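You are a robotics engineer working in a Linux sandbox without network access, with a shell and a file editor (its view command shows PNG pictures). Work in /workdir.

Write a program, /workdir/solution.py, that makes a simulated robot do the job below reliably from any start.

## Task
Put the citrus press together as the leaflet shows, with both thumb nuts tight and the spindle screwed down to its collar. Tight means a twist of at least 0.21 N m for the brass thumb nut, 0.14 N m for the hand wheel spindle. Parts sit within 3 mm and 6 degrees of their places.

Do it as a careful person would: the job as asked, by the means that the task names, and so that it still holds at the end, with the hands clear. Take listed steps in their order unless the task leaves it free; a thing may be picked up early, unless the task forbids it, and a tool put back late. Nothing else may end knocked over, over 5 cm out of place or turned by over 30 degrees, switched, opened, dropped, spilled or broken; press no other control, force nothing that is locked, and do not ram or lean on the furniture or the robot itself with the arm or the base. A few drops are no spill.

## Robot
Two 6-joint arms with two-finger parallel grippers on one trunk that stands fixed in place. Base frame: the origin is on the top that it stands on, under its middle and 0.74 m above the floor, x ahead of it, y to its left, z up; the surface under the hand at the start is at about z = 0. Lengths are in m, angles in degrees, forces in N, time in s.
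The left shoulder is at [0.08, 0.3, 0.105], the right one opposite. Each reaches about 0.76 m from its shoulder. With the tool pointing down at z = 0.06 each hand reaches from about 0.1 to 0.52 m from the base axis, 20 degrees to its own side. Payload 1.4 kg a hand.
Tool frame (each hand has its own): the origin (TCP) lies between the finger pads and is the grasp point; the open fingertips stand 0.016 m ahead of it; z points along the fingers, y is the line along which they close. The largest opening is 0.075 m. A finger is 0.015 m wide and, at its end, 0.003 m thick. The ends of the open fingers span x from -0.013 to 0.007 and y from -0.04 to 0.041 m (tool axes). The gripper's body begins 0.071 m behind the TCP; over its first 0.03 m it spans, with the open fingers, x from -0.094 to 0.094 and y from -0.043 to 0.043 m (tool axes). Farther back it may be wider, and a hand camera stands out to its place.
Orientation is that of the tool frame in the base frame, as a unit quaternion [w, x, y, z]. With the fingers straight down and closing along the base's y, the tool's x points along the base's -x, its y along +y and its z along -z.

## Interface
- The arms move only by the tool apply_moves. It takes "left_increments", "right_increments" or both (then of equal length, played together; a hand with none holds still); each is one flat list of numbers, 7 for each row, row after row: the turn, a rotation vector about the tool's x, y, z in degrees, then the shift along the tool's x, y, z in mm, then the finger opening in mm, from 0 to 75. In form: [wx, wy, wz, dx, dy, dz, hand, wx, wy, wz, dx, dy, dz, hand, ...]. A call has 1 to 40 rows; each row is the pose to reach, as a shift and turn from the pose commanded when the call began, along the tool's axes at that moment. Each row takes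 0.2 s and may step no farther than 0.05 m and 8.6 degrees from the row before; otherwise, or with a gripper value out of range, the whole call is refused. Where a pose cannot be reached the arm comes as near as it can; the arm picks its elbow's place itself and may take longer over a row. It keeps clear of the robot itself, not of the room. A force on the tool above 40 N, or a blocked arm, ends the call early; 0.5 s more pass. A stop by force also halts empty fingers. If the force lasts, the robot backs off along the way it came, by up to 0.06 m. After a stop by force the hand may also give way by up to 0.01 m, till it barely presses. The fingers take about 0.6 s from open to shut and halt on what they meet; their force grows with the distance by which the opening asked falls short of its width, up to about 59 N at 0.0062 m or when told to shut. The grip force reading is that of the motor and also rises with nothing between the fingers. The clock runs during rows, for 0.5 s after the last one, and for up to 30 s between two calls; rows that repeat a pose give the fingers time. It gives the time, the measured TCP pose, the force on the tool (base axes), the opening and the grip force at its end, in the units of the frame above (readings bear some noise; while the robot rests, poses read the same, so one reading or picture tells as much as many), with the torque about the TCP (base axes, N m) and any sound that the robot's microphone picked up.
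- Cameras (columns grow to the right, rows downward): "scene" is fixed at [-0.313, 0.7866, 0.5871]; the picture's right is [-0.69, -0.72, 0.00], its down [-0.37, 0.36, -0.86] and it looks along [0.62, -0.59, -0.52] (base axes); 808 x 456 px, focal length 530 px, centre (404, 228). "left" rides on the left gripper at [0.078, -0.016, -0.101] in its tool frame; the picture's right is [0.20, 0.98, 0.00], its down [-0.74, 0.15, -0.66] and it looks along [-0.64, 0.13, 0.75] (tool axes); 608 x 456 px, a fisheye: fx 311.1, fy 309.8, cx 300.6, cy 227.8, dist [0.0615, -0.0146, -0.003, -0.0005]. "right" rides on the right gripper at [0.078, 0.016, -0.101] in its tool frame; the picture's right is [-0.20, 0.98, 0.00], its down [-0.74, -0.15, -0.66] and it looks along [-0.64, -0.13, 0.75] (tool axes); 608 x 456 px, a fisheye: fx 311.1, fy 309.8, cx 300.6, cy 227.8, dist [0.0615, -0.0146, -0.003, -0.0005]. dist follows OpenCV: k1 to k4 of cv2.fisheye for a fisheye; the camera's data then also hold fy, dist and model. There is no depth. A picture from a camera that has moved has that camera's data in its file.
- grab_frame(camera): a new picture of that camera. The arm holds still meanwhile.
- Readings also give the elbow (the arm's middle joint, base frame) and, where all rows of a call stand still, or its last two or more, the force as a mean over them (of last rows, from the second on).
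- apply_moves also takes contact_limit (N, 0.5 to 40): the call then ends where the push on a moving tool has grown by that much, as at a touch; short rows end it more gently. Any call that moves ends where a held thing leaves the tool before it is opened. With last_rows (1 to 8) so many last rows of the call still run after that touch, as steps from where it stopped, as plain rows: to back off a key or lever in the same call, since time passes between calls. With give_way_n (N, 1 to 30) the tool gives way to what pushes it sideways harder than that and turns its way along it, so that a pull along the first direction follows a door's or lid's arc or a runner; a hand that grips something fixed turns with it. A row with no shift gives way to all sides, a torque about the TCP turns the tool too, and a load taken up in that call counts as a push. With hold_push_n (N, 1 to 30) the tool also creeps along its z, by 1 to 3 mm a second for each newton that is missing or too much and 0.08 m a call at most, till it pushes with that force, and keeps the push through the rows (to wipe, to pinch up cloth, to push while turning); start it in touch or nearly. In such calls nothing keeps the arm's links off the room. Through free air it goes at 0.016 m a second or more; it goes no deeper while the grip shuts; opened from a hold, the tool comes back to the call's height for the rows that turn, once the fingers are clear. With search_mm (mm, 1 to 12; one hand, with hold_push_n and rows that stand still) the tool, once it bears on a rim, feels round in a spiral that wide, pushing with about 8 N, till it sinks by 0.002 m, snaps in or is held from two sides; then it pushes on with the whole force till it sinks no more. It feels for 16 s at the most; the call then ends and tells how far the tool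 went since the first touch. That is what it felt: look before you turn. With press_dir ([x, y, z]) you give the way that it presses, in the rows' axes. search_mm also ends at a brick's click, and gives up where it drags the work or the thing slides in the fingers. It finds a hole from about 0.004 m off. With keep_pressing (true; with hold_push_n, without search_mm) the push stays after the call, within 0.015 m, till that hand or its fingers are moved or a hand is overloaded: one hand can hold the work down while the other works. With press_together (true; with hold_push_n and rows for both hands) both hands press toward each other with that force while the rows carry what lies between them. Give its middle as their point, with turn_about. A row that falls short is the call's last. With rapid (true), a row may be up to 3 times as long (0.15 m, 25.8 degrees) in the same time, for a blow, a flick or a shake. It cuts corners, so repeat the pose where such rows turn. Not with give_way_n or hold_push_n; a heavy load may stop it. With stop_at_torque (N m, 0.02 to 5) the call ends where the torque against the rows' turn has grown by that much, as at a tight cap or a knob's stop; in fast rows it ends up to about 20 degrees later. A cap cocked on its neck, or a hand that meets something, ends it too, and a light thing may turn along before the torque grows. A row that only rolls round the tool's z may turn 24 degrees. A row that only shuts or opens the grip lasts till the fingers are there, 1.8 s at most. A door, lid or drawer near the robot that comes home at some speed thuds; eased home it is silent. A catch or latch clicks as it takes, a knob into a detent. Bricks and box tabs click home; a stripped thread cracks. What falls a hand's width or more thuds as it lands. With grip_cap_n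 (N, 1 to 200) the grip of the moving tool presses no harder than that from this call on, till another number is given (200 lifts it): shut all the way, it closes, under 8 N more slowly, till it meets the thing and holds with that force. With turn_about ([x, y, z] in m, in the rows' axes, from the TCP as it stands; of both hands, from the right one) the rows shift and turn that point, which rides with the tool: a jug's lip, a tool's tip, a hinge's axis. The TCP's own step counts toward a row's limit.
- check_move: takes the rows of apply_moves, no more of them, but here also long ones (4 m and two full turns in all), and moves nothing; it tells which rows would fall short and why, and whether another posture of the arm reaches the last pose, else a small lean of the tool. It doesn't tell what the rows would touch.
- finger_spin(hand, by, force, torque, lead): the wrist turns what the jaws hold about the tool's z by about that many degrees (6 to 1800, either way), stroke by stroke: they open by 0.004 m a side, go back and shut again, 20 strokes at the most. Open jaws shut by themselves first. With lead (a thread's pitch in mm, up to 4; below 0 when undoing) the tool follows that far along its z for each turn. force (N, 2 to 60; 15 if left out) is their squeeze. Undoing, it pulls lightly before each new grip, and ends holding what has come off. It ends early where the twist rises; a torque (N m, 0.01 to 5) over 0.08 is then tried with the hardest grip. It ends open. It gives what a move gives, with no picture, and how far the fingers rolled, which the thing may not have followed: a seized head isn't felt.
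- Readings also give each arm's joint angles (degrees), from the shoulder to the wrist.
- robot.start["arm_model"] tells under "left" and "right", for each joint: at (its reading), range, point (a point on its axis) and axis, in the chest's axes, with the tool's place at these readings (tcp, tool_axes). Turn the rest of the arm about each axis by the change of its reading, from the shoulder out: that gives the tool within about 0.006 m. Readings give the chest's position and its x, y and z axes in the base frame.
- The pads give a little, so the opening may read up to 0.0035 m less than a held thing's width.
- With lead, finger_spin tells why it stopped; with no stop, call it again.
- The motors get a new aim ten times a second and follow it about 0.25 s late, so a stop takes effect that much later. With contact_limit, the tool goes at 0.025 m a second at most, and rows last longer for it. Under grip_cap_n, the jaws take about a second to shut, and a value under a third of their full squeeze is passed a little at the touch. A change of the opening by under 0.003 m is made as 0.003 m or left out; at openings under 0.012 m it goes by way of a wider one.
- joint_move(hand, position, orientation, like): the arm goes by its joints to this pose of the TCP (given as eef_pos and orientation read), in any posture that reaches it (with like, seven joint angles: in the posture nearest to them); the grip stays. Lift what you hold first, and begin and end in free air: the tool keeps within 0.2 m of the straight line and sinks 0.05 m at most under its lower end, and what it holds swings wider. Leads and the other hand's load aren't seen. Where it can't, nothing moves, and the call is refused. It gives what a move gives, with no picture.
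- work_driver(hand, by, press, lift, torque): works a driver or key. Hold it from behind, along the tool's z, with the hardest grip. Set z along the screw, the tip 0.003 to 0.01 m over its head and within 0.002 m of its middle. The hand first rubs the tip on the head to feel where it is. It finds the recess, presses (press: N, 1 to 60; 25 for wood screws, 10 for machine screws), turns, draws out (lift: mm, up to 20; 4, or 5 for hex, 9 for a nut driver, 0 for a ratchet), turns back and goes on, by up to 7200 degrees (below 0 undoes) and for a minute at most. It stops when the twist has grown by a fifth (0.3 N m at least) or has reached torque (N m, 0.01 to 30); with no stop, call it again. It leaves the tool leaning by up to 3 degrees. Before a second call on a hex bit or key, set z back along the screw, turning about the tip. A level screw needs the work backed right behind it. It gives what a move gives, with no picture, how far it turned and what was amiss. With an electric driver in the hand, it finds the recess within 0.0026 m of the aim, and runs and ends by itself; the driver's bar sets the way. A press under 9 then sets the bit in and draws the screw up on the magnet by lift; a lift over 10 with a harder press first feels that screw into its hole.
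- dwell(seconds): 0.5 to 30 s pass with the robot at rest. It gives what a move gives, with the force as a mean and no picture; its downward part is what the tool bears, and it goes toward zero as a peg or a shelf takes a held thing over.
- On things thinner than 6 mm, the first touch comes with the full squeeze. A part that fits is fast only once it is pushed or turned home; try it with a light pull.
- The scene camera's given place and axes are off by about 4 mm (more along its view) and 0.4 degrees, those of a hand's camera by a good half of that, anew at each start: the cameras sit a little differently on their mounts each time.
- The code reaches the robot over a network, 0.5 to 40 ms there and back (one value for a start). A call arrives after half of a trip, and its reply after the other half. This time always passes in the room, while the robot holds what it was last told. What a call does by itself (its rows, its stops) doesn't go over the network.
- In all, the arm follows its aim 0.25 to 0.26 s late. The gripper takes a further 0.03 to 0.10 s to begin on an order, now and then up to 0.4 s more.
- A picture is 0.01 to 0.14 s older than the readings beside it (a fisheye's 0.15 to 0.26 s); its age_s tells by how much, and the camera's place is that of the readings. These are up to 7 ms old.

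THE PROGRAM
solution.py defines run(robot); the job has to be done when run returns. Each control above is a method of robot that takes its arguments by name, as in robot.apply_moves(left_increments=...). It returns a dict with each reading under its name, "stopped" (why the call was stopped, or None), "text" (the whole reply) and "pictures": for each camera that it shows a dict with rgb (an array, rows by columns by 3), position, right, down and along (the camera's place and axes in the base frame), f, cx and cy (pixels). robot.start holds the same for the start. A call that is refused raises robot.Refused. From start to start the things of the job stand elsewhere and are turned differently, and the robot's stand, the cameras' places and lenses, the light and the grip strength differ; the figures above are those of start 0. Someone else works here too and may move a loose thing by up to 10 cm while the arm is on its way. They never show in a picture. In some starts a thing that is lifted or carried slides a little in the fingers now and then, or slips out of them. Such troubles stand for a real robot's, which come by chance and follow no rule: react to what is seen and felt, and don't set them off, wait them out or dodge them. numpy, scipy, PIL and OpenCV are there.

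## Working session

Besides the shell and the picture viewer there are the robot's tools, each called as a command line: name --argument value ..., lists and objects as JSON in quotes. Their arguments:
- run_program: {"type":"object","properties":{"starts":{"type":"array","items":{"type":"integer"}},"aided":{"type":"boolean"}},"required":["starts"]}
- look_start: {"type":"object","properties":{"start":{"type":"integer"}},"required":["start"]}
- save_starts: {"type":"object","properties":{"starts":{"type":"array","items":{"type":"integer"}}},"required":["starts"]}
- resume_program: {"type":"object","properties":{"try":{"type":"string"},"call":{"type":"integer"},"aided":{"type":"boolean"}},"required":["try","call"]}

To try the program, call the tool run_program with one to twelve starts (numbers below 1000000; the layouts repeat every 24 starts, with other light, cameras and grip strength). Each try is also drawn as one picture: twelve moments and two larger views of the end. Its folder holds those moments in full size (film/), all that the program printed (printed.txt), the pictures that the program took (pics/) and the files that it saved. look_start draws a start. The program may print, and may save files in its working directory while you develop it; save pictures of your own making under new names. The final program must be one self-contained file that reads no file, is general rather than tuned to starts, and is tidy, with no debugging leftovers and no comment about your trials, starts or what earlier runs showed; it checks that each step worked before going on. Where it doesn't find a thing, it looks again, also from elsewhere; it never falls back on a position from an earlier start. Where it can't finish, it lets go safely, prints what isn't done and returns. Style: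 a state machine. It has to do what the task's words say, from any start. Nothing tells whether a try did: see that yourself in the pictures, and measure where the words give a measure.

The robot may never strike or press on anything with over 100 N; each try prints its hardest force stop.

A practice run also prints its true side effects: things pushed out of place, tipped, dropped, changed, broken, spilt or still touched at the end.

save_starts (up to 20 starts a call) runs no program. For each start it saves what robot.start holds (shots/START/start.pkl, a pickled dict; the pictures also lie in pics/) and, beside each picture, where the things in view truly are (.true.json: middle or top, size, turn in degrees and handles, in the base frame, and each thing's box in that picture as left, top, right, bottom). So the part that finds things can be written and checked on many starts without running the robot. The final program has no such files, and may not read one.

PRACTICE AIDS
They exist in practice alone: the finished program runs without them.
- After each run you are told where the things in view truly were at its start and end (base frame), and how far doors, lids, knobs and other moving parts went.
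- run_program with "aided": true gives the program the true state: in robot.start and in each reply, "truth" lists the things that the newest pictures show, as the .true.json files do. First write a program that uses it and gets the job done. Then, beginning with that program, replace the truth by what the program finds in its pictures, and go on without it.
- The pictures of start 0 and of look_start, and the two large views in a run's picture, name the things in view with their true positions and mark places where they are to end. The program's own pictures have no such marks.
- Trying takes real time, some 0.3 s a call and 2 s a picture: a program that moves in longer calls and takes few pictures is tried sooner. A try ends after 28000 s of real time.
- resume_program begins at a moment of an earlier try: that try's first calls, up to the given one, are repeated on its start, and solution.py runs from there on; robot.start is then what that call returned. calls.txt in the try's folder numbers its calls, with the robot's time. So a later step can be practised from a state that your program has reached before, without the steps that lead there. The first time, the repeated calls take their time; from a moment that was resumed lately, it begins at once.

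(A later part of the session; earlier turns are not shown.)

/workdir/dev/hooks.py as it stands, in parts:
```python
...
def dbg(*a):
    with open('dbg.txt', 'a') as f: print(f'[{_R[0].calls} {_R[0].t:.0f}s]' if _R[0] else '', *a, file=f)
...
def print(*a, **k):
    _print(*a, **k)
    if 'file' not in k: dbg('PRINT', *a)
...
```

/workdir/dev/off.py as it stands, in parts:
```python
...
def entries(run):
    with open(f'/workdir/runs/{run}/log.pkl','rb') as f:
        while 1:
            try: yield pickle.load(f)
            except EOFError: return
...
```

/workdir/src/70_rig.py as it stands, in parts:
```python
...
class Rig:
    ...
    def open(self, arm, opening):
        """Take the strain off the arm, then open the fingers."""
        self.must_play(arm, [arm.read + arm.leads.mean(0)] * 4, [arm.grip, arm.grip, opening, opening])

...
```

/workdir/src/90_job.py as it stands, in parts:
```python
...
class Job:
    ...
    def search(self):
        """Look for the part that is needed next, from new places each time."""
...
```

run_program --starts '[0,1,2,3,4,5,6,7,8,9,10,11]' --aided true

```text
start 0: the program ran to its end; ended at 270 s after 141 calls; force stops 0; side effects: none; picture: runs/015_start0/film.png
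truly, at the start (base frame, m): press base middle [0.307, 0.029, 0.121], turned -95.0 degrees; steel juice cup middle [0.166, 0.151, 0.025], turned 4.0 degrees; yellow pulp sieve middle [0.282, 0.266, 0.013], turned -61.0 degrees; funnel cradle middle [0.167, 0.446, 0.006], turned -10.0 degrees; press funnel middle [0.138, -0.082, 0.022], turned -130.0 degrees; orange reamer cone middle [0.458, 0.072, 0.021], turned -145.0 degrees; press dome middle [0.346, -0.336, 0.029], turned 41.0 degrees; green yoke middle [0.417, 0.273, 0.007], turned -109.0 degrees; long black sleeve middle [0.419, -0.08, 0.055], turned -89.0 degrees; long black sleeve middle [0.42, -0.132, 0.055], turned -89.0 degrees; hand wheel spindle middle [0.22, -0.296, 0.016], turned -31.0 degrees; brass thumb nut middle [0.125, 0.09, 0.008], turned 0.0 degrees; brass thumb nut middle [0.589, 0.008, 0.008], turned 73.0 degrees; beech peg board middle [0.42, -0.142, 0.025], turned -89.0 degrees; leaflet middle [0.585, 0.399, 0.133], turned -93.0 degrees
truly, at the end (base frame, m): press base middle [0.307, 0.029, 0.121], turned -95.0 degrees; steel juice cup middle [0.307, 0.029, 0.043], turned -137.0 degrees; yellow pulp sieve middle [0.306, 0.029, 0.067], turned -97.0 degrees; funnel cradle middle [0.167, 0.446, 0.006], turned -10.0 degrees; orange reamer cone middle [0.458, 0.072, 0.021], turned -145.0 degrees; press dome middle [0.346, -0.336, 0.029], turned 41.0 degrees; green yoke middle [0.417, 0.273, 0.007], turned -109.0 degrees; long black sleeve middle [0.419, -0.08, 0.055], turned -89.0 degrees; long black sleeve middle [0.42, -0.132, 0.055], turned -89.0 degrees; brass thumb nut middle [0.589, 0.008, 0.008], turned 73.0 degrees; leaflet middle [0.585, 0.399, 0.133], turned -93.0 degrees
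reach: the left arm was stopped (left hand out of reach, approached as far as the arm can)
reach: the left arm was stopped (left hand out of reach, approached as far as the arm can)
reach: the left arm was stopped (left hand out of reach, approached as far as the arm can)
reach: the left arm was stopped (left hand out of reach, approached as far as the arm can)
reach: the left arm was stopped (left hand out of reach, approached as far as the arm can)
reach: the left arm was stopped (left hand out of reach, approached as far as the arm can)
reach: the left arm was stopped (left hand out of reach, approached as far as the arm can)
reach: the left arm was stopped (left hand out of reach, approached as far as the arm can)
Not done: cradle, funnel, cone, dome, sleeve, sleeve, yoke, nut, nut, spindle
time 270 cpu 29 left ['cradle', 'funnel']

start 1: the program ran to its end; ended at 3337 s after 1182 calls; force stops 0; side effects: none; picture: runs/015_start1/film.png
truly, at the start (base frame, m): press base middle [0.434, 0.142, 0.121], turned -13.0 degrees; steel juice cup middle [0.218, 0.3, 0.025], turned 153.0 degrees; yellow pulp sieve middle [0.155, 0.162, 0.013], turned -33.0 degrees; funnel cradle middle [0.335, 0.364, 0.006], turned 79.0 degrees; press funnel middle [0.272, 0.2, 0.022], turned 7.0 degrees; orange reamer cone middle [0.193, 0.061, 0.021], turned 148.0 degrees; press dome middle [0.28, -0.277, 0.029], turned 61.0 degrees; green yoke middle [0.434, 0.544, 0.007], turned -92.0 degrees; long black sleeve middle [0.488, -0.038, 0.055], turned -108.0 degrees; long black sleeve middle [0.472, -0.088, 0.055], turned -108.0 degrees; hand wheel spindle middle [0.315, 0.01, 0.016], turned -124.0 degrees; brass thumb nut middle [0.327, -0.115,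 0.008], turned 162.0 degrees; brass thumb nut middle [0.087, 0.001, 0.008], turned 86.0 degrees; beech peg board middle [0.469, -0.097, 0.025], turned -108.0 degrees; leaflet middle [0.587, 0.456, 0.133], turned -91.0 degrees
truly, at the end (base frame, m): press base middle [0.434, 0.142, 0.121], turned -14.0 degrees; steel juice cup middle [0.434, 0.142, 0.043], turned 110.0 degrees; yellow pulp sieve middle [0.434, 0.143, 0.067], turned -99.0 degrees; funnel cradle middle [0.434, 0.142, 0.118], turned -14.0 degrees; press funnel middle [0.433, 0.142, 0.118], turned 30.0 degrees; orange reamer cone middle [0.433, 0.142, 0.147], turned 164.0 degrees; press dome middle [0.432, 0.143, 0.159], turned 55.0 degrees; green yoke middle [0.433, 0.142, 0.221], turned 166.0 degrees; long black sleeve middle [0.364, 0.159, 0.169], turned -96.0 degrees; long black sleeve middle [0.503, 0.125, 0.169], turned -66.0 degrees; hand wheel spindle middle [0.433, 0.142, 0.229], turned -102.0 degrees; brass thumb nut middle [0.364, 0.159, 0.236], turned -167.0 degrees; brass thumb nut middle [0.504, 0.125, 0.236], turned -114.0 degrees
reach: the left arm was stopped (left hand out of reach, approached as far as the arm can)
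screw: the nut does not go down its thread
screw: the nut does not go down its thread
screw: the fingers have lost the nut
screw: the nut does not go down its thread
screw: the nut does not go down its thread
screw: the nut does not go down its thread
screw: the nut does not go down its thread
screw: the nut does not go down its thread
check: the spindle sits 5.6 mm and 1 degrees off
screw: the fingers have lost the spindle
screw: the fingers have lost the spindle
check: the spindle sits 3.0 mm and 1 degrees off
The press is put together.
time 3338 cpu 89 left []

start 2: the program ran to its end; ended at 1962 s after 710 calls; force stops 0; side effects: none; picture: runs/015_start2/film.png
truly, at the start (base frame, m): press base middle [0.246, 0.007, 0.121], turned -180.0 degrees; steel juice cup middle [0.187, 0.243, 0.025], turned -99.0 degrees; yellow pulp sieve middle [0.201, 0.368, 0.013], turned 15.0 degrees; funnel cradle middle [0.32, 0.323, 0.006], turned -88.0 degrees; press funnel middle [0.292, -0.126, 0.022], turned -63.0 degrees; orange reamer cone middle [0.014, -0.126, 0.021], turned 92.0 degrees; press dome middle [0.247, -0.274, 0.029], turned 121.0 degrees; green yoke middle [0.426, 0.382, 0.007], turned 97.0 degrees; long black sleeve middle [0.404, -0.034, 0.055], turned -95.0 degrees; long black sleeve middle [0.4, -0.086, 0.055], turned -95.0 degrees; hand wheel spindle middle [0.463, 0.098, 0.016], turned 85.0 degrees; brass thumb nut middle [0.269, 0.105, 0.008], turned -91.0 degrees; brass thumb nut middle [0.498, 0.0, 0.008], turned 57.0 degrees; leaflet middle [0.569, 0.351, 0.133], turned -91.0 degrees; beech peg board middle [0.399, -0.096, 0.025], turned -95.0 degrees
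truly, at the end (base frame, m): press base middle [0.246, 0.007, 0.121], turned -180.0 degrees; yellow pulp sieve middle [0.245, 0.007, 0.067], turned -127.0 degrees; funnel cradle middle [0.246, 0.007, 0.118], turned -180.0 degrees; press funnel middle [0.245, 0.007, 0.118], turned -70.0 degrees; press dome middle [0.247, 0.007, 0.159], turned -156.0 degrees; green yoke middle [0.247, 0.007, 0.221], turned 0.0 degrees; long black sleeve middle [0.318, 0.007, 0.169], turned -90.0 degrees; long black sleeve middle [0.174, 0.007, 0.169], turned -112.0 degrees; hand wheel spindle middle [0.247, 0.007, 0.229], turned 98.0 degrees; brass thumb nut middle [0.318, 0.007, 0.236], turned -10.0 degrees; brass thumb nut middle [0.174, 0.006, 0.236], turned 65.0 degrees; leaflet middle [0.569, 0.351, 0.133], turned -91.0 degrees
screw: the nut does not go down its thread
The press is put together.
time 1962 cpu 72 left []

start 3: the program ran to its end; ended at 640 s after 353 calls; force stops 0; side effects: cp nut0 is still touched; picture: runs/015_start3/film.png
truly, at the start (base frame, m): press base middle [0.324, -0.065, 0.121], turned 95.0 degrees; steel juice cup middle [0.17, -0.054, 0.025], turned 85.0 degrees; yellow pulp sieve middle [0.168, 0.095, 0.013], turned -14.0 degrees; funnel cradle middle [0.291, 0.157, 0.006], turned -99.0 degrees; press funnel middle [0.165, -0.193, 0.022], turned 168.0 degrees; orange reamer cone middle [0.375, -0.276, 0.021], turned -68.0 degrees; press dome middle [0.214, -0.526, 0.029], turned 4.0 degrees; green yoke middle [0.439, 0.122, 0.007], turned 88.0 degrees; long black sleeve middle [0.482, -0.326, 0.055], turned -98.0 degrees; long black sleeve middle [0.474, -0.378, 0.055], turned -98.0 degrees; hand wheel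 spindle middle [0.534, -0.496, 0.016], turned -6.0 degrees; brass thumb nut middle [0.339, -0.471, 0.008], turned -29.0 degrees; brass thumb nut middle [0.518, -0.157, 0.008], turned 140.0 degrees; beech peg board middle [0.473, -0.388, 0.025], turned -98.0 degrees; leaflet middle [0.589, 0.17, 0.133], turned -90.0 degrees; gold top knob middle [0.42, 0.545, 0.022], turned 90.0 degrees
truly, at the end (base frame, m): press base middle [0.252, 0.06, 0.151], turned 154.0 degrees; steel juice cup middle [0.287, 0.043, 0.084], turned -75.0 degrees; yellow pulp sieve middle [0.275, 0.049, 0.104], turned -11.0 degrees; funnel cradle middle [0.253, 0.06, 0.148], turned -26.0 degrees; press funnel middle [0.252, 0.06, 0.148], turned -121.0 degrees; orange reamer cone middle [0.237, 0.067, 0.172], turned 96.0 degrees; press dome middle [0.231, 0.071, 0.181], turned -164.0 degrees; green yoke middle [0.204, 0.083, 0.236], turned 154.0 degrees; long black sleeve middle [0.174, 0.097, 0.154], turned 78.0 degrees; long black sleeve middle [0.284, 0.045, 0.23], turned 67.0 degrees; hand wheel spindle middle [0.534, -0.496, 0.016], turned -6.0 degrees; brass thumb nut middle [0.139, 0.114, 0.217], turned 68.0 degrees; brass thumb nut middle [0.518, -0.157, 0.008], turned 140.0 degrees; blue tasting glass middle [0.23, 0.575, 0.033], turned 90.0 degrees; green tasting glass middle [0.33, 0.575, 0.033], turned 90.0 degrees; gold top knob middle [0.42, 0.545, 0.022], turned 90.0 degrees
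check: the sleeve sits 3.3 mm and 2 degrees off
start_thread: the nut does not turn (right hand out of reach, approached as far as the arm can)
line_up: the right arm cannot reach there
recover: the right arm cannot reach there
recover: the right arm cannot reach there
recover: the right arm cannot reach there
recover: the right arm cannot reach there
recover: the right arm cannot reach there
recover: the right arm cannot reach there
Not done: nut, nut, spindle
give_up: the right arm was stopped (stopped in row 12 (right hand): the arm was blocked; the commanded pose is now the measured one)
time 640 cpu 56 left ['nut', 'nut']

start 4: the program ran to its end; ended at 1642 s after 690 calls; force stops 0; side effects: none; picture: runs/015_start4/film.png
truly, at the start (base frame, m): press base middle [0.428, 0.25, 0.121], turned 168.0 degrees; steel juice cup middle [0.37, 0.088, 0.025], turned 137.0 degrees; yellow pulp sieve middle [0.488, 0.486, 0.013], turned 64.0 degrees; funnel cradle middle [0.601, 0.391, 0.006], turned -130.0 degrees; press funnel middle [0.193, 0.034, 0.022], turned 139.0 degrees; orange reamer cone middle [0.53, 0.006, 0.021], turned 26.0 degrees; press dome middle [0.056, -0.109, 0.029], turned 132.0 degrees; green yoke middle [0.677, 0.263, 0.007], turned -151.0 degrees; long black sleeve middle [0.341, -0.035, 0.055], turned -125.0 degrees; long black sleeve middle [0.311, -0.077, 0.055], turned -125.0 degrees; hand wheel spindle middle [0.355, -0.157, 0.016], turned -84.0 degrees; brass thumb nut middle [0.075, 0.157, 0.008], turned -73.0 degrees; brass thumb nut middle [0.297, 0.146, 0.008], turned 9.0 degrees; beech peg board middle [0.305, -0.085, 0.025], turned -125.0 degrees
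truly, at the end (base frame, m): press base middle [0.428, 0.25, 0.121], turned 167.0 degrees; steel juice cup middle [0.427, 0.251, 0.043], turned -41.0 degrees; yellow pulp sieve middle [0.428, 0.252, 0.067], turned 36.0 degrees; funnel cradle middle [0.427, 0.251, 0.118], turned 167.0 degrees; press funnel middle [0.427, 0.251, 0.118], turned -153.0 degrees; press dome middle [0.427, 0.252, 0.159], turned -88.0 degrees; green yoke middle [0.428, 0.25, 0.221], turned -13.0 degrees; long black sleeve middle [0.358, 0.266, 0.169], turned -20.0 degrees; long black sleeve middle [0.498, 0.234, 0.169], turned -30.0 degrees; hand wheel spindle middle [0.355, -0.157, 0.016], turned -84.0 degrees; brass thumb nut middle [0.075, 0.157, 0.008], turned -73.0 degrees; brass thumb nut middle [0.358, 0.266, 0.236], turned 6.0 degrees; beech peg board middle [0.306, -0.086, 0.025], turned -126.0 degrees
check: the cone sits 4.1 mm and 16 degrees off
check: the cone sits 1.5 mm and 7 degrees off
grasp: the fingers have not closed on the dome as they should
deliver: the hand has no room for the yoke
deliver: the hand has no room for the yoke
deliver: the hand has no room for the yoke
line_up: the yoke is not in the hand
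The yoke is not where it was.
grasp: the fingers have not closed on the yoke as they should
The yoke is not where it was.
screw: the nut does not go down its thread
reach: the left arm was stopped (left hand out of reach, approached as far as the arm can)
reach: the left arm was stopped (left hand out of reach, approached as far as the arm can)
reach: the left arm was stopped (left hand out of reach, approached as far as the arm can)
reach: the left arm was stopped (left hand out of reach, approached as far as the arm can)
reach: the left arm was stopped (left hand out of reach, approached as far as the arm can)
reach: the left arm was stopped (left hand out of reach, approached as far as the arm can)
reach: the left arm was stopped (left hand out of reach, approached as far as the arm can)
reach: the left arm was stopped (left hand out of reach, approached as far as the arm can)
Not done: nut, spindle
time 1642 cpu 93 left ['nut', 'spindle']

start 5: the program ran to its end; ended at 401 s after 219 calls; force stops 0; side effects: none; picture: runs/015_start5/film.png
truly, at the start (base frame, m): press base middle [0.486, 0.036, 0.121], turned -34.0 degrees; steel juice cup middle [0.299, 0.143, 0.025], turned 115.0 degrees; yellow pulp sieve middle [0.551, 0.172, 0.013], turned 148.0 degrees; funnel cradle middle [0.58, 0.374, 0.006], turned -111.0 degrees; press funnel middle [0.366, 0.317, 0.022], turned -17.0 degrees; orange reamer cone middle [0.047, 0.101, 0.021], turned 168.0 degrees; press dome middle [0.335, -0.08, 0.029], turned -169.0 degrees; green yoke middle [0.671, 0.273, 0.007], turned -126.0 degrees; long black sleeve middle [0.241, 0.066, 0.055], turned -113.0 degrees; long black sleeve middle [0.221, 0.018, 0.055], turned -113.0 degrees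; hand wheel spindle middle [0.248, -0.175, 0.016], turned -29.0 degrees; brass thumb nut middle [0.068, -0.169, 0.008], turned -45.0 degrees; brass thumb nut middle [0.425, -0.063, 0.008], turned -116.0 degrees; beech peg board middle [0.217, 0.009, 0.025], turned -113.0 degrees; leaflet middle [0.808, 0.186, 0.133], turned -137.0 degrees
truly, at the end (base frame, m): press base middle [0.486, 0.036, 0.121], turned -34.0 degrees; steel juice cup middle [0.485, 0.037, 0.043], turned 138.0 degrees; yellow pulp sieve middle [0.486, 0.037, 0.067], turned 145.0 degrees; funnel cradle middle [0.487, 0.036, 0.118], turned -33.0 degrees; press funnel middle [0.487, 0.035, 0.118], turned -67.0 degrees; orange reamer cone middle [0.133, -0.135, 0.021], turned -162.0 degrees; press dome middle [0.335, -0.08, 0.029], turned -169.0 degrees; green yoke middle [0.671, 0.273, 0.007], turned -126.0 degrees; long black sleeve middle [0.241, 0.066, 0.055], turned -113.0 degrees; long black sleeve middle [0.221, 0.018, 0.055], turned -113.0 degrees; hand wheel spindle middle [0.248, -0.175, 0.016], turned -29.0 degrees; brass thumb nut middle [0.068, -0.169, 0.008], turned -45.0 degrees; brass thumb nut middle [0.425, -0.063, 0.008], turned -116.0 degrees
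reach: the right arm finds no free way
grasp: the left arm was stopped (left hand out of reach, approached as far as the arm can)
recover: the left arm was stopped (left hand out of reach, approached as far as the arm can)
recover: the left arm was stopped (left hand out of reach, approached as far as the arm can)
recover: the left arm was stopped (left hand out of reach, approached as far as the arm can)
recover: the left arm was stopped (left hand out of reach, approached as far as the arm can)
recover: the left arm was stopped (left hand out of reach, approached as far as the arm can)
recover: the left arm was stopped (left hand out of reach, approached as far as the arm can)
recover: the left arm was stopped (left hand out of reach, approached as far as the arm can)
Not done: cone, dome, sleeve, sleeve, yoke, nut, nut, spindle
time 401 cpu 42 left ['cone', 'dome']

start 6: the program ran to its end; ended at 1371 s after 558 calls; force stops 0; side effects: none; picture: runs/015_start6/film.png
truly, at the start (base frame, m): press base middle [0.317, 0.231, 0.121], turned -104.0 degrees; steel juice cup middle [0.174, 0.331, 0.025], turned -154.0 degrees; funnel cradle middle [0.33, 0.44, 0.006], turned -90.0 degrees; press funnel middle [0.143, 0.008, 0.022], turned 20.0 degrees; orange reamer cone middle [0.072, -0.097, 0.021], turned -83.0 degrees; press dome middle [0.299, 0.049, 0.029], turned -80.0 degrees; green yoke middle [0.41, 0.471, 0.007], turned -87.0 degrees; long black sleeve middle [0.539, 0.076, 0.055], turned -119.0 degrees; long black sleeve middle [0.514, 0.03, 0.055], turned -119.0 degrees; hand wheel spindle middle [0.328, -0.26, 0.016], turned -60.0 degrees; brass thumb nut middle [0.293, -0.138, 0.008], turned -54.0 degrees; brass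 thumb nut middle [0.491, 0.163, 0.008], turned -151.0 degrees; leaflet middle [0.564, 0.422, 0.133], turned -93.0 degrees; beech peg board middle [0.509, 0.022, 0.025], turned -119.0 degrees
truly, at the end (base frame, m): press base middle [0.317, 0.231, 0.121], turned -104.0 degrees; steel juice cup middle [0.316, 0.231, 0.043], turned 22.0 degrees; yellow pulp sieve middle [0.318, 0.23, 0.067], turned -5.0 degrees; funnel cradle middle [0.316, 0.231, 0.118], turned -104.0 degrees; press funnel middle [0.315, 0.23, 0.118], turned 95.0 degrees; orange reamer cone middle [0.315, 0.231, 0.148], turned 68.0 degrees; press dome middle [0.299, 0.049, 0.029], turned -80.0 degrees; long black sleeve middle [0.539, 0.076, 0.055], turned -119.0 degrees; long black sleeve middle [0.514, 0.03, 0.055], turned -119.0 degrees; hand wheel spindle middle [0.328, -0.26, 0.016], turned -60.0 degrees; brass thumb nut middle [0.293, -0.138, 0.008], turned -54.0 degrees; brass thumb nut middle [0.491, 0.163, 0.008], turned -151.0 degrees; leaflet middle [0.564, 0.422, 0.133], turned -93.0 degrees
deliver: the hand has no room for the cup
deliver: the hand has no room for the cup
deliver: the hand has no room for the cup
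lower: the cup does not go down
lower: the cup does not go down
lower: the cup does not go down
check: the cone sits 4.3 mm and 24 degrees off
The cone is not where it was.
search: the cone is not to be found
search: the cone is not to be found
search: the cone is not to be found
search: the cone is not to be found
search: the cone is not to be found
search: the cone is not to be found
search: the cone is not to be found
Not done: cone, dome, sleeve, sleeve, yoke, nut, nut, spindle
time 1371 cpu 150 left ['cone', 'dome']

start 7: the program ran to its end; ended at 2072 s after 834 calls; force stops 1, the hardest at 40 N; side effects: none; picture: runs/015_start7/film.png
truly, at the start (base frame, m): press base middle [0.311, 0.098, 0.121], turned -89.0 degrees; steel juice cup middle [0.19, 0.216, 0.025], turned 135.0 degrees; yellow pulp sieve middle [0.199, 0.473, 0.013], turned 37.0 degrees; funnel cradle middle [0.353, 0.351, 0.006], turned -92.0 degrees; press funnel middle [0.543, -0.075, 0.022], turned -45.0 degrees; orange reamer cone middle [0.122, 0.061, 0.021], turned -85.0 degrees; press dome middle [0.277, -0.399, 0.029], turned 151.0 degrees; green yoke middle [0.451, 0.444, 0.007], turned 93.0 degrees; long black sleeve middle [0.364, -0.131, 0.055], turned -80.0 degrees; long black sleeve middle [0.373, -0.182, 0.055], turned -80.0 degrees; hand wheel spindle middle [0.44, 0.041, 0.016], turned -11.0 degrees; brass thumb nut middle [0.213, 0.036, 0.008], turned -8.0 degrees; brass thumb nut middle [0.232, -0.269, 0.008], turned 24.0 degrees; beech peg board middle [0.374, -0.192, 0.025], turned -80.0 degrees; leaflet middle [0.587, 0.355, 0.133], turned -90.0 degrees
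truly, at the end (base frame, m): press base middle [0.311, 0.098, 0.121], turned -89.0 degrees; steel juice cup middle [0.312, 0.098, 0.043], turned -82.0 degrees; yellow pulp sieve middle [0.311, 0.098, 0.067], turned -39.0 degrees; funnel cradle middle [0.311, 0.098, 0.118], turned -89.0 degrees; press funnel middle [0.31, 0.098, 0.118], turned -52.0 degrees; orange reamer cone middle [0.31, 0.098, 0.147], turned 58.0 degrees; press dome middle [0.309, 0.1, 0.159], turned 175.0 degrees; green yoke middle [0.31, 0.099, 0.221], turned 91.0 degrees; long black sleeve middle [0.309, 0.171, 0.169], turned -7.0 degrees; long black sleeve middle [0.311, 0.026, 0.169], turned 18.0 degrees; hand wheel spindle middle [0.31, 0.099, 0.229], turned 0.0 degrees; brass thumb nut middle [0.31, 0.17, 0.236], turned 13.0 degrees; brass thumb nut middle [0.311, 0.026, 0.236], turned 46.0 degrees; beech peg board middle [0.375, -0.19, 0.025], turned -81.0 degrees
grasp: the fingers have not closed on the spindle as they should
The spindle is not where it was.
grasp: the fingers have not closed on the spindle as they should
reach: the right arm was stopped (stopped in row 6 (right hand): the force on the tool passed its limit at 40 N (the readings are from after the stop); the commanded pose is now the measured one)
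take_up: the spindle is not on its thread
check: the spindle sits 8.8 mm and 1 degrees off
check: the spindle sits 5.4 mm and 1 degrees off
The press is put together.
time 2072 cpu 85 left []

start 8: the program ran to its end; ended at 1844 s after 715 calls; force stops 0; side effects: none; picture: runs/015_start8/film.png
truly, at the start (base frame, m): press base middle [0.372, 0.182, 0.121], turned -90.0 degrees; steel juice cup middle [0.27, 0.344, 0.025], turned -161.0 degrees; funnel cradle middle [0.096, 0.498, 0.006], turned -5.0 degrees; press funnel middle [0.23, 0.229, 0.022], turned -123.0 degrees; orange reamer cone middle [0.243, -0.113, 0.021], turned 74.0 degrees; press dome middle [0.356, -0.257, 0.029], turned -106.0 degrees; green yoke middle [0.387, 0.492, 0.007], turned -82.0 degrees; long black sleeve middle [0.457, 0.029, 0.055], turned -94.0 degrees; long black sleeve middle [0.453, -0.023, 0.055], turned -94.0 degrees; hand wheel spindle middle [0.515, -0.017, 0.015], turned -174.0 degrees; brass thumb nut middle [0.179, 0.023, 0.008], turned -18.0 degrees; brass thumb nut middle [0.257, -0.031, 0.008], turned -173.0 degrees; leaflet middle [0.561, 0.502, 0.133], turned -88.0 degrees; beech peg board middle [0.452, -0.032, 0.025], turned -94.0 degrees
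truly, at the end (base frame, m): press base middle [0.373, 0.181, 0.121], turned -92.0 degrees; steel juice cup middle [0.373, 0.18, 0.043], turned -126.0 degrees; yellow pulp sieve middle [0.372, 0.181, 0.067], turned 39.0 degrees; funnel cradle middle [0.372, 0.181, 0.118], turned -92.0 degrees; press funnel middle [0.372, 0.181, 0.118], turned -179.0 degrees; orange reamer cone middle [0.372, 0.181, 0.147], turned 79.0 degrees; press dome middle [0.371, 0.18, 0.159], turned -85.0 degrees; green yoke middle [0.373, 0.18, 0.221], turned -92.0 degrees; long black sleeve middle [0.375, 0.253, 0.169], turned -9.0 degrees; long black sleeve middle [0.371, 0.109, 0.169], turned -38.0 degrees; hand wheel spindle middle [0.373, 0.18, 0.229], turned -113.0 degrees; brass thumb nut middle [0.375, 0.253, 0.236], turned 114.0 degrees; brass thumb nut middle [0.371, 0.109, 0.236], turned -158.0 degrees; leaflet middle [0.561, 0.502, 0.133], turned -88.0 degrees
The press is put together.
time 1844 cpu 73 left []

start 9: the program ran to its end; ended at 339 s after 177 calls; force stops 0; side effects: none; picture: runs/015_start9/film.png
truly, at the start (base frame, m): press base middle [0.35, 0.085, 0.121], turned -133.0 degrees; steel juice cup middle [0.432, -0.054, 0.025], turned 139.0 degrees; yellow pulp sieve middle [0.236, 0.185, 0.013], turned -132.0 degrees; funnel cradle middle [0.284, 0.405, 0.006], turned 37.0 degrees; press funnel middle [0.142, 0.112, 0.022], turned -57.0 degrees; orange reamer cone middle [0.194, 0.017, 0.021], turned 121.0 degrees; press dome middle [0.11, -0.117, 0.029], turned 124.0 degrees; green yoke middle [0.546, 0.255, 0.007], turned -149.0 degrees; long black sleeve middle [0.387, -0.171, 0.055], turned -163.0 degrees; long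 black sleeve middle [0.337, -0.186, 0.055], turned -163.0 degrees; hand wheel spindle middle [0.206, -0.214, 0.016], turned -94.0 degrees; brass thumb nut middle [-0.113, -0.091, 0.008], turned -31.0 degrees; brass thumb nut middle [0.296, 0.23, 0.008], turned -61.0 degrees; beech peg board middle [0.327, -0.188, 0.025], turned -163.0 degrees; leaflet middle [0.767, 0.161, 0.133], turned -130.0 degrees
truly, at the end (base frame, m): press base middle [0.35, 0.085, 0.121], turned -133.0 degrees; steel juice cup middle [0.349, 0.085, 0.043], turned 107.0 degrees; yellow pulp sieve middle [0.35, 0.084, 0.067], turned -142.0 degrees; funnel cradle middle [0.349, 0.085, 0.118], turned 47.0 degrees; press funnel middle [0.142, 0.112, 0.022], turned -57.0 degrees; orange reamer cone middle [0.194, 0.017, 0.021], turned 121.0 degrees; press dome middle [0.11, -0.117, 0.029], turned 124.0 degrees; green yoke middle [0.546, 0.255, 0.007], turned -149.0 degrees; long black sleeve middle [0.387, -0.171, 0.055], turned -163.0 degrees; long black sleeve middle [0.337, -0.186, 0.055], turned -163.0 degrees; hand wheel spindle middle [0.206, -0.214, 0.016], turned -94.0 degrees; brass thumb nut middle [-0.113, -0.091, 0.008], turned -31.0 degrees; brass thumb nut middle [0.296, 0.23, 0.008], turned -61.0 degrees; beech peg board middle [0.327, -0.188, 0.025], turned -163.0 degrees
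The cup is not where it was.
lower: the left arm was stopped (left hand out of reach, approached as far as the arm can)
lower: the left arm was stopped (left hand out of reach, approached as far as the arm can)
recover: the left arm was stopped (left hand out of reach, approached as far as the arm can)
recover: the left arm was stopped (left hand out of reach, approached as far as the arm can)
recover: the left arm was stopped (left hand out of reach, approached as far as the arm can)
recover: the left arm was stopped (left hand out of reach, approached as far as the arm can)
recover: the left arm was stopped (left hand out of reach, approached as far as the arm can)
recover: the left arm was stopped (left hand out of reach, approached as far as the arm can)
Not done: cradle, funnel, cone, dome, sleeve, sleeve, yoke, nut, nut, spindle
give_up: the left arm was stopped (stopped in row 6 (left hand): the held thing left the tool; the commanded pose is now the measured one)
time 339 cpu 40 left ['cradle', 'funnel']

start 10: the program ran to its end; ended at 268 s after 119 calls; force stops 0; side effects: none; picture: runs/015_start10/film.png
truly, at the start (base frame, m): press base middle [0.344, -0.13, 0.121], turned 74.0 degrees; steel juice cup middle [0.13, -0.037, 0.025], turned 138.0 degrees; yellow pulp sieve middle [0.159, 0.135, 0.013], turned -31.0 degrees; funnel cradle middle [0.344, 0.173, 0.006], turned -83.0 degrees; press funnel middle [0.126, -0.42, 0.022], turned 63.0 degrees; orange reamer cone middle [0.421, -0.51, 0.021], turned 150.0 degrees; press dome middle [0.245, -0.521, 0.029], turned 122.0 degrees; green yoke middle [0.429, 0.104, 0.007], turned -88.0 degrees; long black sleeve middle [0.414, -0.298, 0.055], turned -106.0 degrees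; long black sleeve middle [0.4, -0.348, 0.055], turned -106.0 degrees; hand wheel spindle middle [0.477, -0.277, 0.016], turned -136.0 degrees; brass thumb nut middle [0.295, -0.301, 0.008], turned 163.0 degrees; brass thumb nut middle [0.217, -0.349, 0.008], turned 115.0 degrees; beech peg board middle [0.397, -0.358, 0.025], turned -106.0 degrees; leaflet middle [0.579, 0.132, 0.133], turned -95.0 degrees; gold top knob middle [0.42, 0.545, 0.022], turned 90.0 degrees
truly, at the end (base frame, m): press base middle [0.344, -0.13, 0.121], turned 74.0 degrees; steel juice cup middle [0.344, -0.13, 0.043], turned 158.0 degrees; yellow pulp sieve middle [0.343, -0.129, 0.067], turned -114.0 degrees; funnel cradle middle [0.344, 0.173, 0.006], turned -83.0 degrees; press funnel middle [0.126, -0.42, 0.022], turned 63.0 degrees; orange reamer cone middle [0.421, -0.51, 0.021], turned 150.0 degrees; press dome middle [0.245, -0.521, 0.029], turned 122.0 degrees; green yoke middle [0.429, 0.104, 0.007], turned -88.0 degrees; long black sleeve middle [0.414, -0.298, 0.055], turned -106.0 degrees; long black sleeve middle [0.4, -0.348, 0.055], turned -106.0 degrees; hand wheel spindle middle [0.477, -0.277, 0.016], turned -136.0 degrees; brass thumb nut middle [0.295, -0.301, 0.008], turned 163.0 degrees; brass thumb nut middle [0.217, -0.349, 0.008], turned 115.0 degrees; blue tasting glass middle [0.23, 0.575, 0.033], turned 90.0 degrees; beech peg board middle [0.397, -0.358, 0.025], turned -106.0 degrees; green tasting glass middle [0.33, 0.575, 0.033], turned 90.0 degrees
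The cup is not where it was.
choose: no way is found to take the cradle to its place
choose: no way is found to take the cradle to its place
choose: no way is found to take the cradle to its place
choose: no way is found to take the cradle to its place
choose: no way is found to take the cradle to its place
choose: no way is found to take the cradle to its place
choose: no way is found to take the cradle to its place
choose: no way is found to take the cradle to its place
Not done: cradle, funnel, cone, dome, sleeve, sleeve, yoke, nut, nut, spindle
time 268 cpu 78 left ['cradle', 'funnel']

start 11: the program ran to its end; ended at 1615 s after 641 calls; force stops 0; side effects: none; picture: runs/015_start11/film.png
truly, at the start (base frame, m): press base middle [0.239, 0.181, 0.121], turned -49.0 degrees; steel juice cup middle [0.185, 0.435, 0.025], turned -155.0 degrees; yellow pulp sieve middle [0.3, 0.462, 0.013], turned -8.0 degrees; funnel cradle middle [0.14, 0.603, 0.006], turned 6.0 degrees; press funnel middle [0.499, 0.289, 0.022], turned 23.0 degrees; press dome middle [0.112, -0.145, 0.029], turned 52.0 degrees; green yoke middle [0.368, 0.674, 0.007], turned 108.0 degrees; long black sleeve middle [0.558, 0.132, 0.055], turned -116.0 degrees; long black sleeve middle [0.535, 0.085, 0.055], turned -116.0 degrees; hand wheel spindle middle [0.569, 0.037, 0.016], turned 82.0 degrees; brass thumb nut middle [0.375, -0.022, 0.008], turned 106.0 degrees; brass thumb nut middle [0.447, -0.059, 0.008], turned 166.0 degrees; beech peg board middle [0.531, 0.076, 0.025], turned -116.0 degrees; leaflet middle [0.591, 0.576, 0.133], turned -91.0 degrees
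truly, at the end (base frame, m): press base middle [0.239, 0.181, 0.121], turned -49.0 degrees; steel juice cup middle [0.238, 0.182, 0.043], turned -114.0 degrees; yellow pulp sieve middle [0.239, 0.182, 0.067], turned -132.0 degrees; funnel cradle middle [0.238, 0.181, 0.118], turned -49.0 degrees; press funnel middle [0.237, 0.181, 0.118], turned 18.0 degrees; orange reamer cone middle [0.238, 0.181, 0.147], turned -140.0 degrees; press dome middle [0.237, 0.181, 0.159], turned 123.0 degrees; green yoke middle [0.238, 0.181, 0.221], turned -49.0 degrees; long black sleeve middle [0.285, 0.127, 0.169], turned -131.0 degrees; long black sleeve middle [0.192, 0.235, 0.169], turned -117.0 degrees; hand wheel spindle middle [0.568, 0.037, 0.016], turned 88.0 degrees; brass thumb nut middle [0.192, 0.235, 0.236], turned -111.0 degrees; brass thumb nut middle [0.286, 0.126, 0.236], turned 148.0 degrees
check: the cone sits 2.3 mm and 5 degrees off
lower: the sleeve does not go down
The nut is not where it was.
screw: the fingers have lost the nut
check: the nut sits 3.3 mm and 4 degrees off
choose: no way is found to take the spindle to its place
choose: no way is found to take the spindle to its place
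choose: no way is found to take the spindle to its place
choose: no way is found to take the spindle to its place
choose: no way is found to take the spindle to its place
choose: no way is found to take the spindle to its place
choose: no way is found to take the spindle to its place
choose: no way is found to take the spindle to its place
Not done: spindle
time 1615 cpu 243 left ['spindle']
```

```bash
cd /workdir; awk '{if($2>m)m=$2} END{print "max mem",m}' /tmp/mem.txt; pkill -f mem.txt; du -sh runs; df -h /workdir | tail -1; grep -h '  X ' runs/015_start2/dbg.txt | cut -c1-230 | sed 's/stopped in row/row/; s/(left hand)//; s/(right hand)//'
```

```text
max mem 3288
2.8G	runs
/dev/vda        252G  4.3G   77G   6% /
[354 805s]   X free ang 43.7 Tz 0.08 open 49.0 0.1 [([174, 7, 236], 85.0, 0)] [([246, 7, 121], -180.0, 0)] [] 
[359 812s]   X stop 0.10 ang 2.0 Tz -0.08 open 27.0 31.8 [([174, 7, 236], 83.0, 0)] [([246, 7, 121], -180.0, 0)] [] row 3 : the torque grew by the amount asked; the commanded pose is now the measured one
[364 821s]   X stop 0.20 ang 8.8 Tz -0.04 open 26.7 32.6 [([174, 7, 236], 74.0, 0)] [([246, 7, 121], -180.0, 0)] [] row 8 : the torque grew by the amount asked; the commanded pose is now the measured one
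[369 828s]   X stop 0.30 ang 3.6 Tz -0.14 open 26.4 32.1 [([174, 7, 236], 71.0, 0)] [([246, 7, 121], -180.0, 0)] [] row 4 : the torque grew by the amount asked; the commanded pose is now the measured one
[374 837s]   X stop 0.45 ang 11.3 Tz -0.05 open 26.4 31.2 [([174, 7, 236], 65.0, 0)] [([246, 7, 121], -180.0, 0)] [] row 11 : the torque grew by the amount asked; the commanded pose is now the measured one
[379 848s]   X grip 8 ang 21.4 Tz 0.20 open 27.5 7.6 [([174, 7, 236], 65.0, 0)] [([246, 7, 121], -180.0, 0)] [] 
[384 858s]   X grip 15 ang 21.2 Tz 0.20 open 27.3 14.4 [([174, 7, 236], 65.0, 0)] [([246, 7, 121], -180.0, 0)] [] 
[389 868s]   X grip 25 ang 20.3 Tz 0.32 open 27.0 26.8 [([174, 7, 236], 64.0, 0)] [([246, 7, 121], -180.0, 0)] [] 
[522 1383s]   X free ang 43.0 Tz 0.06 open 49.3 0.1 [([318, 7, 236], -9.0, 0), ([174, 7, 236], 65.0, 0)] [([246, 7, 121], -180.0, 0)] [] 
[527 1391s]   X stop 0.30 ang 2.5 Tz -0.02 open 26.4 31.2 [([318, 7, 236], -10.0, 0), ([174, 7, 236], 65.0, 0)] [([246, 7, 121], -180.0, 0)] [] row 4 : the torque grew by the amount asked; the commanded pose
[532 1398s]   X stop 0.30 ang 2.6 Tz 0.02 open 26.4 31.7 [([318, 7, 236], -10.0, 0), ([174, 7, 236], 65.0, 0)] [([246, 7, 121], -180.0, 0)] [] row 4 : the torque grew by the amount asked; the commanded pose 
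[615 1656s]   X free ang 43.4 Tz 0.08 open 68.7 0.0 [([247, 7, 232], -50.0, 0)] [([246, 7, 121], -180.0, 0)] [] 
[620 1676s]   X stop 0.07 ang 43.4 Tz 0.13 open 48.4 32.6 [([247, 7, 231], -93.0, 0)] [([246, 7, 121], -180.0, 0)] [] 
[625 1684s]   X stop 0.07 ang 6.2 Tz -0.06 open 49.0 32.5 [([247, 7, 231], -99.0, 0)] [([246, 7, 121], -180.0, 0)] [] row 6 : the torque grew by the amount asked; the commanded pose is now the measured one
[630 1701s]   X stop 0.14 ang 42.9 Tz 0.19 open 48.4 32.7 [([247, 7, 231], -142.0, 0)] [([246, 7, 121], -180.0, 0)] [] 
[635 1720s]   X stop 0.14 ang 43.7 Tz 0.24 open 48.1 31.8 [([247, 7, 231], 176.0, 0)] [([246, 7, 121], -180.0, 0)] [] 
[640 1740s]   X stop 0.14 ang 43.5 Tz 0.17 open 48.7 32.2 [([247, 7, 231], 133.0, 0)] [([246, 7, 121], -180.0, 0)] [] 
[645 1759s]   X stop 0.14 ang 43.1 Tz 0.22 open 47.8 32.4 [([247, 7, 231], 91.0, 0)] [([246, 7, 121], -180.0, 0)] [] 
[650 1779s]   X stop 0.14 ang 43.4 Tz 0.14 open 49.0 32.6 [([247, 7, 230], 48.0, 0)] [([246, 7, 121], -180.0, 0)] [] 
[655 1798s]   X stop 0.20 ang 42.6 Tz 0.20 open 48.1 31.1 [([247, 7, 230], 6.0, 0)] [([246, 7, 121], -180.0, 0)] [] 
[660 1818s]   X stop 0.20 ang 42.8 Tz 0.20 open 48.7 32.3 [([247, 7, 230], -37.0, 0)] [([246, 7, 121], -180.0, 0)] [] 
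[665 1837s]   X stop 0.20 ang 42.9 Tz 0.19 open 48.7 32.1 [([247, 7, 230], -80.0, 0)] [([246, 7, 121], -180.0, 0)] [] 
[670 1856s]   X stop 0.20 ang 43.1 Tz 0.19 open 48.4 32.6 [([247, 7, 230], -122.0, 0)] [([246, 7, 121], -180.0, 0)] [] 
[675 1876s]   X stop 0.20 ang 43.3 Tz 0.22 open 49.0 32.8 [([247, 7, 229], -166.0, 0)] [([246, 7, 121], -180.0, 0)] [] 
[680 1892s]   X stop 0.30 ang 42.9 Tz 0.18 open 47.6 32.2 [([247, 7, 229], 151.0, 0)] [([246, 7, 121], -180.0, 0)] [] 
[685 1912s]   X stop 0.30 ang 43.0 Tz 0.29 open 49.0 32.6 [([247, 7, 229], 109.0, 0)] [([246, 7, 121], -180.0, 0)] [] 
[690 1922s]   X stop 0.30 ang 10.6 Tz 0.09 open 48.1 32.6 [([247, 7, 229], 98.0, 0)] [([246, 7, 121], -180.0, 0)] [] row 10 : the torque grew by the amount asked; the commanded pose is now the measured one
[695 1932s]   X grip 8 ang 20.7 Tz 0.32 open 49.6 10.6 [([247, 7, 229], 98.0, 0)] [([246, 7, 121], -180.0, 0)] [] 
[700 1943s]   X grip 15 ang 20.2 Tz 0.53 open 49.3 16.0 [([247, 7, 229], 98.0, 0)] [([246, 7, 121], -180.0, 0)] [] 
[705 1953s]   X grip 25 ang 19.8 Tz 0.84 open 49.0 27.4 [([247, 7, 229], 98.0, 0)] [([246, 7, 121], -180.0, 0)] [] 
```

```bash
cd /workdir; cat > dev/xs.py <<'E'
import re,sys
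for r in sys.argv[1:]:
    out=[];prev=None
    for l in open(f'/workdir/runs/{r}/dbg.txt'):
        if ' X ' not in l: continue
        m=re.search(r'X (.*?) ang (\S+) Tz (\S+) open (\S+) (\S+) (\[.*?\]) (\[\(.*?\)\]) (\[.*?\]) ?(.*)',l)
        if not m: print('?',l[:100]);continue
        tag,ang,tz,op,sq,a,b,snd,cut=m.groups()
        try: a=eval(re.search(r'open \S+ \S+ (\[.*\]) \[\(\[\d+, -?\d+, 121',l).group(1));b=eval(re.search(r'(\[\(\[\d+, -?\d+, 121.*?\)\])',l).group(1))
        except Exception as e: a=[];b=[((0,),0)]
        y={tuple(np//10 for np in x[0][:2]):x[1] for x in a}
        d=[round((prev[k]-y[k]+180)%360-180) for k in y if prev and k in prev and tag!='free'];prev=y
        if tag=='free': print(' | '.join(out));out=[r[4:],'w%.0f'%float(op),'b%d'%b[0][1]]
        out.append('%s a%.0f T%s d%s%s'%(tag.replace('stop 0','s').replace('grip ','g'),float(ang),tz,max(d,key=abs) if d else '',' *' if 'row' in l else '')+(snd if 'crack' in l else ''))
    print(' | '.join(out),'b',b[0][1])
E
python3 dev/xs.py 015_start1 015_start4 015_start7 015_start8 015_start11 | grep -v '^$' | cut -c1-700
```

```text
start1 | w49 | b-13 | free a43 T0.08 d | s.10 a1 T-0.09 d1 * | s.20 a0 T-0.05 d0 * | s.30 a1 T-0.05 d1 * | s.45 a43 T0.24 d7 | s.45 a43 T0.29 d2 | s.45 a42 T0.35 d2 | s.45 a37 T0.13 d2 * | g8 a21 T0.17 d0 | g15 a21 T0.18 d0 | g25 a21 T0.21 d0
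start1 | w49 | b-14 | free a44 T0.08 d | s.30 a43 T0.25 d2 | s.30 a2 T0.04 d0 * | s.30 a44 T0.10 d2 | s.30 a1 T0.09 d0 *
start1 | w69 | b-14 | free a44 T0.14 d | s.07 a43 T0.19 d43 | s.07 a43 T0.20 d43 | s.07 a15 T-0.16 d15 * | s.14 a43 T0.19 d44 | s.14 a43 T0.22 d43 | s.14 a43 T0.20 d43 | s.14 a43 T0.19 d43 | s.14 a31 T-0.05 d31 * | s.20 a8 T0.51 d8 * | s.30 a1 T-0.29 d0 * | g8 a20 T0.26 d0 | g15 a21 T0.42 d0 | g25 a20 T0.58 d0
start1 | w69 | b-14 | free a44 T0.12 d | s.07 a-0 T-0.17 d0 * | s.14 a0 T-0.18 d0 * | s.20 a0 T-0.20 d0 * | s.30 a0 T-0.10 d0 * | g8 a21 T0.19 d0 | g15 a21 T0.36 d0 | g25 a20 T0.46 d0
start1 | w69 | b-14 | free a44 T0.08 d | s.07 a-0 T-0.21 d0 * | s.14 a0 T-0.18 d-1 * | s.20 a1 T-0.08 d1 * | s.30 a0 T-0.07 d0 * | g8 a21 T0.28 d0 | g15 a20 T0.21 d0 | g25 a20 T0.37 d0 b -14.0
start4 | w50 | b168 | free a44 T0.12 d | s.10 a1 T-0.15 d-1 * | s.20 a6 T0.01 d0 * | s.30 a12 T-0.14 d4 * | s.45 a43 T0.09 d6 | s.45 a43 T0.23 d2 | s.45 a43 T0.28 d2 | s.45 a42 T0.25 d2 | s.45 a42 T0.28 d1 | g8 a21 T0.09 d0 | g15 a21 T0.14 d0 | g25 a21 T0.06 d1 b 167.0
start7 | w49 | b-89 | free a43 T0.09 d | s.10 a1 T-0.03 d0 * | s.20 a2 T-0.06 d0 * | s.30 a5 T-0.08 d5 * | s.45 a42 T0.29 d9 | s.45 a2 T0.13 d1 * | g8 a21 T0.18 d0 | g15 a21 T0.17 d0 | g25 a21 T0.08 d0
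start7 | w49 | b-89 | free a43 T0.03 d | s.30 a43 T0.23 d43 | s.30 a3 T0.05 d3 * | s.30 a26 T0.07 d7 *
start7 | w69 | b-89 | free a44 T0.08 d | s.07 a43 T0.16 d44 | s.07 a43 T0.15 d43 | s.07 a43 T0.15 d45 | s.07 a43 T0.16 d44 | s.07 a43 T0.11 d44 | s.14 a43 T0.16 d43 | s.14 a43 T0.17 d44 | s.14 a43 T0.18 d43 | s.14 a11 T-0.14 d12 * | s.20 a11 T-0.14 d12 * | s.30 a3 T0.05 d3 * | g8 a21 T0.29 d0 | g15 a21 T0.54 d0 | g25 a20 T0.90 d0
start7 | w69 | b-89 | free a44 T0.11 d | s.07 a0 T-0.24 d0 * | s.14 a1 T-0.23 d-1 * | s.20 a1 T-0.27 d0 * | s.30 a1 T-0.20 d1 * | g8 a20 T0.27 d0 | g15 a20 T0.60 d0 | g25 a19 T0.85 d0
start7 | w69 | b-89 | free a44 T0.11 d | s.07 a-0 T-0.24 d-1 * | s.14 a1 T-0.09 d1 * | s.20 a0 T0.10 d0 * | s.30 a0 T-0.22 d-1 * | g8 a22 T0.14 d1 | g15 a21 T0.27 d0 | g25 a20 T0.48 d0 b -89.0
start8 | w49 | b-90 | free a44 T0.11 d | s.10 a1 T-0.08 d1 * | s.20 a2 T-0.00 d2 * | s.30 a6 T0.00 d6 * | s.45 a11 T-0.07 d9 * | g8 a22 T0.15 d0 | g15 a22 T0.25 d0 | g25 a21 T0.18 d0
start8 | w50 | b-90 | free a43 T0.06 d | s.30 a15 T-0.03 d11 * | s.30 a16 T0.03 d0 *
start8 | w69 | b-90 | free a44 T0.11 d | s.07 a43 T0.19 d43 | s.07 a43 T0.17 d44 | s.07 a43 T0.17 d43 | s.07 a43 T0.18 d43 | s.07 a43 T0.18 d43 | s.14 a44 T0.14 d44 | s.14 a43 T0.17 d45 | s.14 a43 T0.17 d43 | s.14 a37 T-0.04 d37 * | s.20 a44 T0.18 d44 | s.20 a44 T0.16 d45 | s.20 a43 T0.18 d43 | s.20 a43 T0.35 d43 | s.20 a7 T-0.14 d8 * | s.30 a4 T0.29 d2 * | g8 a22 T0.32 d0 | g15 a21 T0.54 d0 | g25 a21 T0.96 d1 b -92.0
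start11 | w49 | b-49 | free a44 T0.09 d | s.10 a0 T0.01 d1 * | s.20 a1 T-0.13 d1 * | s.30 a1 T0.06 d1 * | s.45 a43 T0.32 d7 | s.45 a42 T0.40 d3 | s.45 a4 T-0.08 d0 * | g8 a21 T0.15 d0 | g15 a21 T0.18 d0 | g25 a21 T0.29 d1
start11 | w49 | b-49 | free a43 T0.11 d | s.30 a14 T0.13 d14 * | s.30 a12 T-0.10 d7 *
start11 | w49 | b-49 | free a43 T0.11 d | s.30 a1 T0.03 d0 * | s.30 a0 T-0.03 d0 * b -49.0
```

```bash
cd /workdir; grep -h gripped runs/015_start{1,2,4,7,8,11}/dbg.txt | awk '{print $4,$5,$8}' | sort | awk '{a[$1]=a[$1]" "$2"/"$3} END{for(k in a)print k,a[k]}'; cat > /tmp/q.py <<'E'
exec(open('/workdir/dev/off.py').read())
for run in sys.argv[1:]:
  for e in entries(run):
    if e[0]=='call' and e[2]=='apply_moves' and e[3].get('stop_at_torque')==0.45:
        a='left' if 'left_increments' in e[3] else 'right';r=e[4]
        print(run[4:],e[1],r[a+'_force'],r[a+'_ft_torque'],r[a+'_opening'],r[a+'_gripper_force'],(r['stopped'] or '')[8:18],[ (k,v) for k,v in r.items() if not k.startswith(('left','right','chest','time','stopped'))])
E
python3 /tmp/q.py 015_start1 015_start4 015_start11; grep -h 'swing' runs/015_start{1,2,4,7,8,11}/dbg.txt | cut -d']' -f2 | tr '\n' ';'
```

```text
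sieve  57.4/42.9 57.4/43.5 57.6/40.4 57.6/44.5 57.6/45.5 57.7/42.2
yoke  0.0/34.4 15.6/44.8 24.8/43.4 33.1/41.6 33.1/43.1 33.1/44.3 33.3/40.1 33.3/45.5
spindle  0.0/42.4 0.0/42.7 15.4/43.0 47.6/42.6 47.8/43.6 48.4/43.7 48.9/41.4
funnel  2.3/53.9 2.6/54.6 3.0/56.1 3.0/57.1 3.2/54.9 3.5/58.3
cradle  7.0/48.6 7.2/43.3 7.2/43.4 7.8/42.8 7.8/43.0 7.8/44.6
nut  26.1/42.7 26.2/40.1 26.2/40.2 26.4/42.5 26.4/44.5 26.4/44.7 26.5/43.3 26.6/40.9 26.7/42.2 26.7/43.0 26.7/43.4 26.7/45.3
cup  55.8/44.4 56.1/45.2 56.5/41.9 56.6/39.3 56.6/40.3 56.8/42.4
cone  44.1/42.8 44.2/39.8 44.2/43.2 44.2/44.2 44.6/43.1 44.8/40.0 44.9/43.7 45.0/43.4 45.3/43.8
dome  0.0/39.0 18.3/42.1 18.3/42.3 18.3/45.0 18.4/42.6 18.5/42.0 18.5/44.2 18.6/45.0 18.9/40.0
sleeve  17.6/40.3 17.7/43.1 17.7/43.4 17.7/43.6 17.7/44.0 17.7/44.0 17.7/46.6 17.9/40.1 17.9/43.9 17.9/44.6 18.0/41.9 18.0/43.5
start1 485 [2.2, -4.4, 1.3] [0.06, 0.04, 0.23] 0.027 34.4  []
start1 490 [2.3, -3.7, 2.2] [0.06, 0.12, 0.27] 0.027 36.6  []
start1 495 [2.1, -5.0, 1.4] [0.05, 0.16, 0.33] 0.0269 35.7  []
start1 500 [-0.1, 1.0, 0.3] [0.13, -0.02, 0.14] 0.0265 33.6 in row 31  []
start4 600 [2.8, -2.7, 3.2] [0.03, 0.14, 0.07] 0.0267 30.7  []
start4 605 [2.6, -2.0, 2.7] [0.19, 0.23, 0.22] 0.0269 31.5  []
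start4 610 [0.9, -3.7, 2.5] [0.18, 0.1, 0.25] 0.0269 33.2  []
start4 615 [1.0, -2.3, 4.4] [-0.02, 0.14, 0.23] 0.0269 33.4  []
start4 620 [1.8, -2.8, 2.2] [0.03, 0.19, 0.26] 0.0269 35.3  []
start11 461 [1.1, -4.5, -0.9] [0.06, -0.28, 0.3] 0.0269 35.4  []
start11 466 [0.9, -2.9, 0.2] [0.13, -0.04, 0.39] 0.0269 38.3  []
start11 471 [-4.1, -6.2, -0.2] [0.07, 0.09, -0.03] 0.0262 34.9 in row 6 ( []
   swing left tilt 52 112.5;   swing left tilt 60 112.5;   swing left tilt 44 75.0;   swing right tilt 68 60.0;   swing left tilt 44 75.0;   swing left tilt 68 45.0;   swing left tilt 38 30.0;   swing left tilt 60 37.5;   swing left tilt 52 30.0;   swing right tilt 68 60.0;   swing right tilt 92 127.5;   swing left tilt 76 120.0;   swing left tilt 84 120.0;   swing left tilt 68 112.5;   swing left tilt 60 97.5;   swing right tilt 60 112.5;   swing left tilt 44 97.5;   swing right tilt 44 97.5;   swing left tilt 68 112.5;   swing left tilt 44 105.0;   swing left tilt 52 105.0;   swing left tilt 52 105.0;   swing right tilt 60 120.0;   swing right tilt 84 127.5;   swing right tilt 76 120.0;   swing right tilt 68 112.5;   swing left tilt 60 97.5;   swing left tilt 60 112.5;   swing left tilt 44 105.0;   swing right tilt 92 127.5;   swing right tilt 68 90.0;   swing right tilt 68 120.0;   swing right tilt 60 105.0;   swing left tilt 44 97.5;
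```

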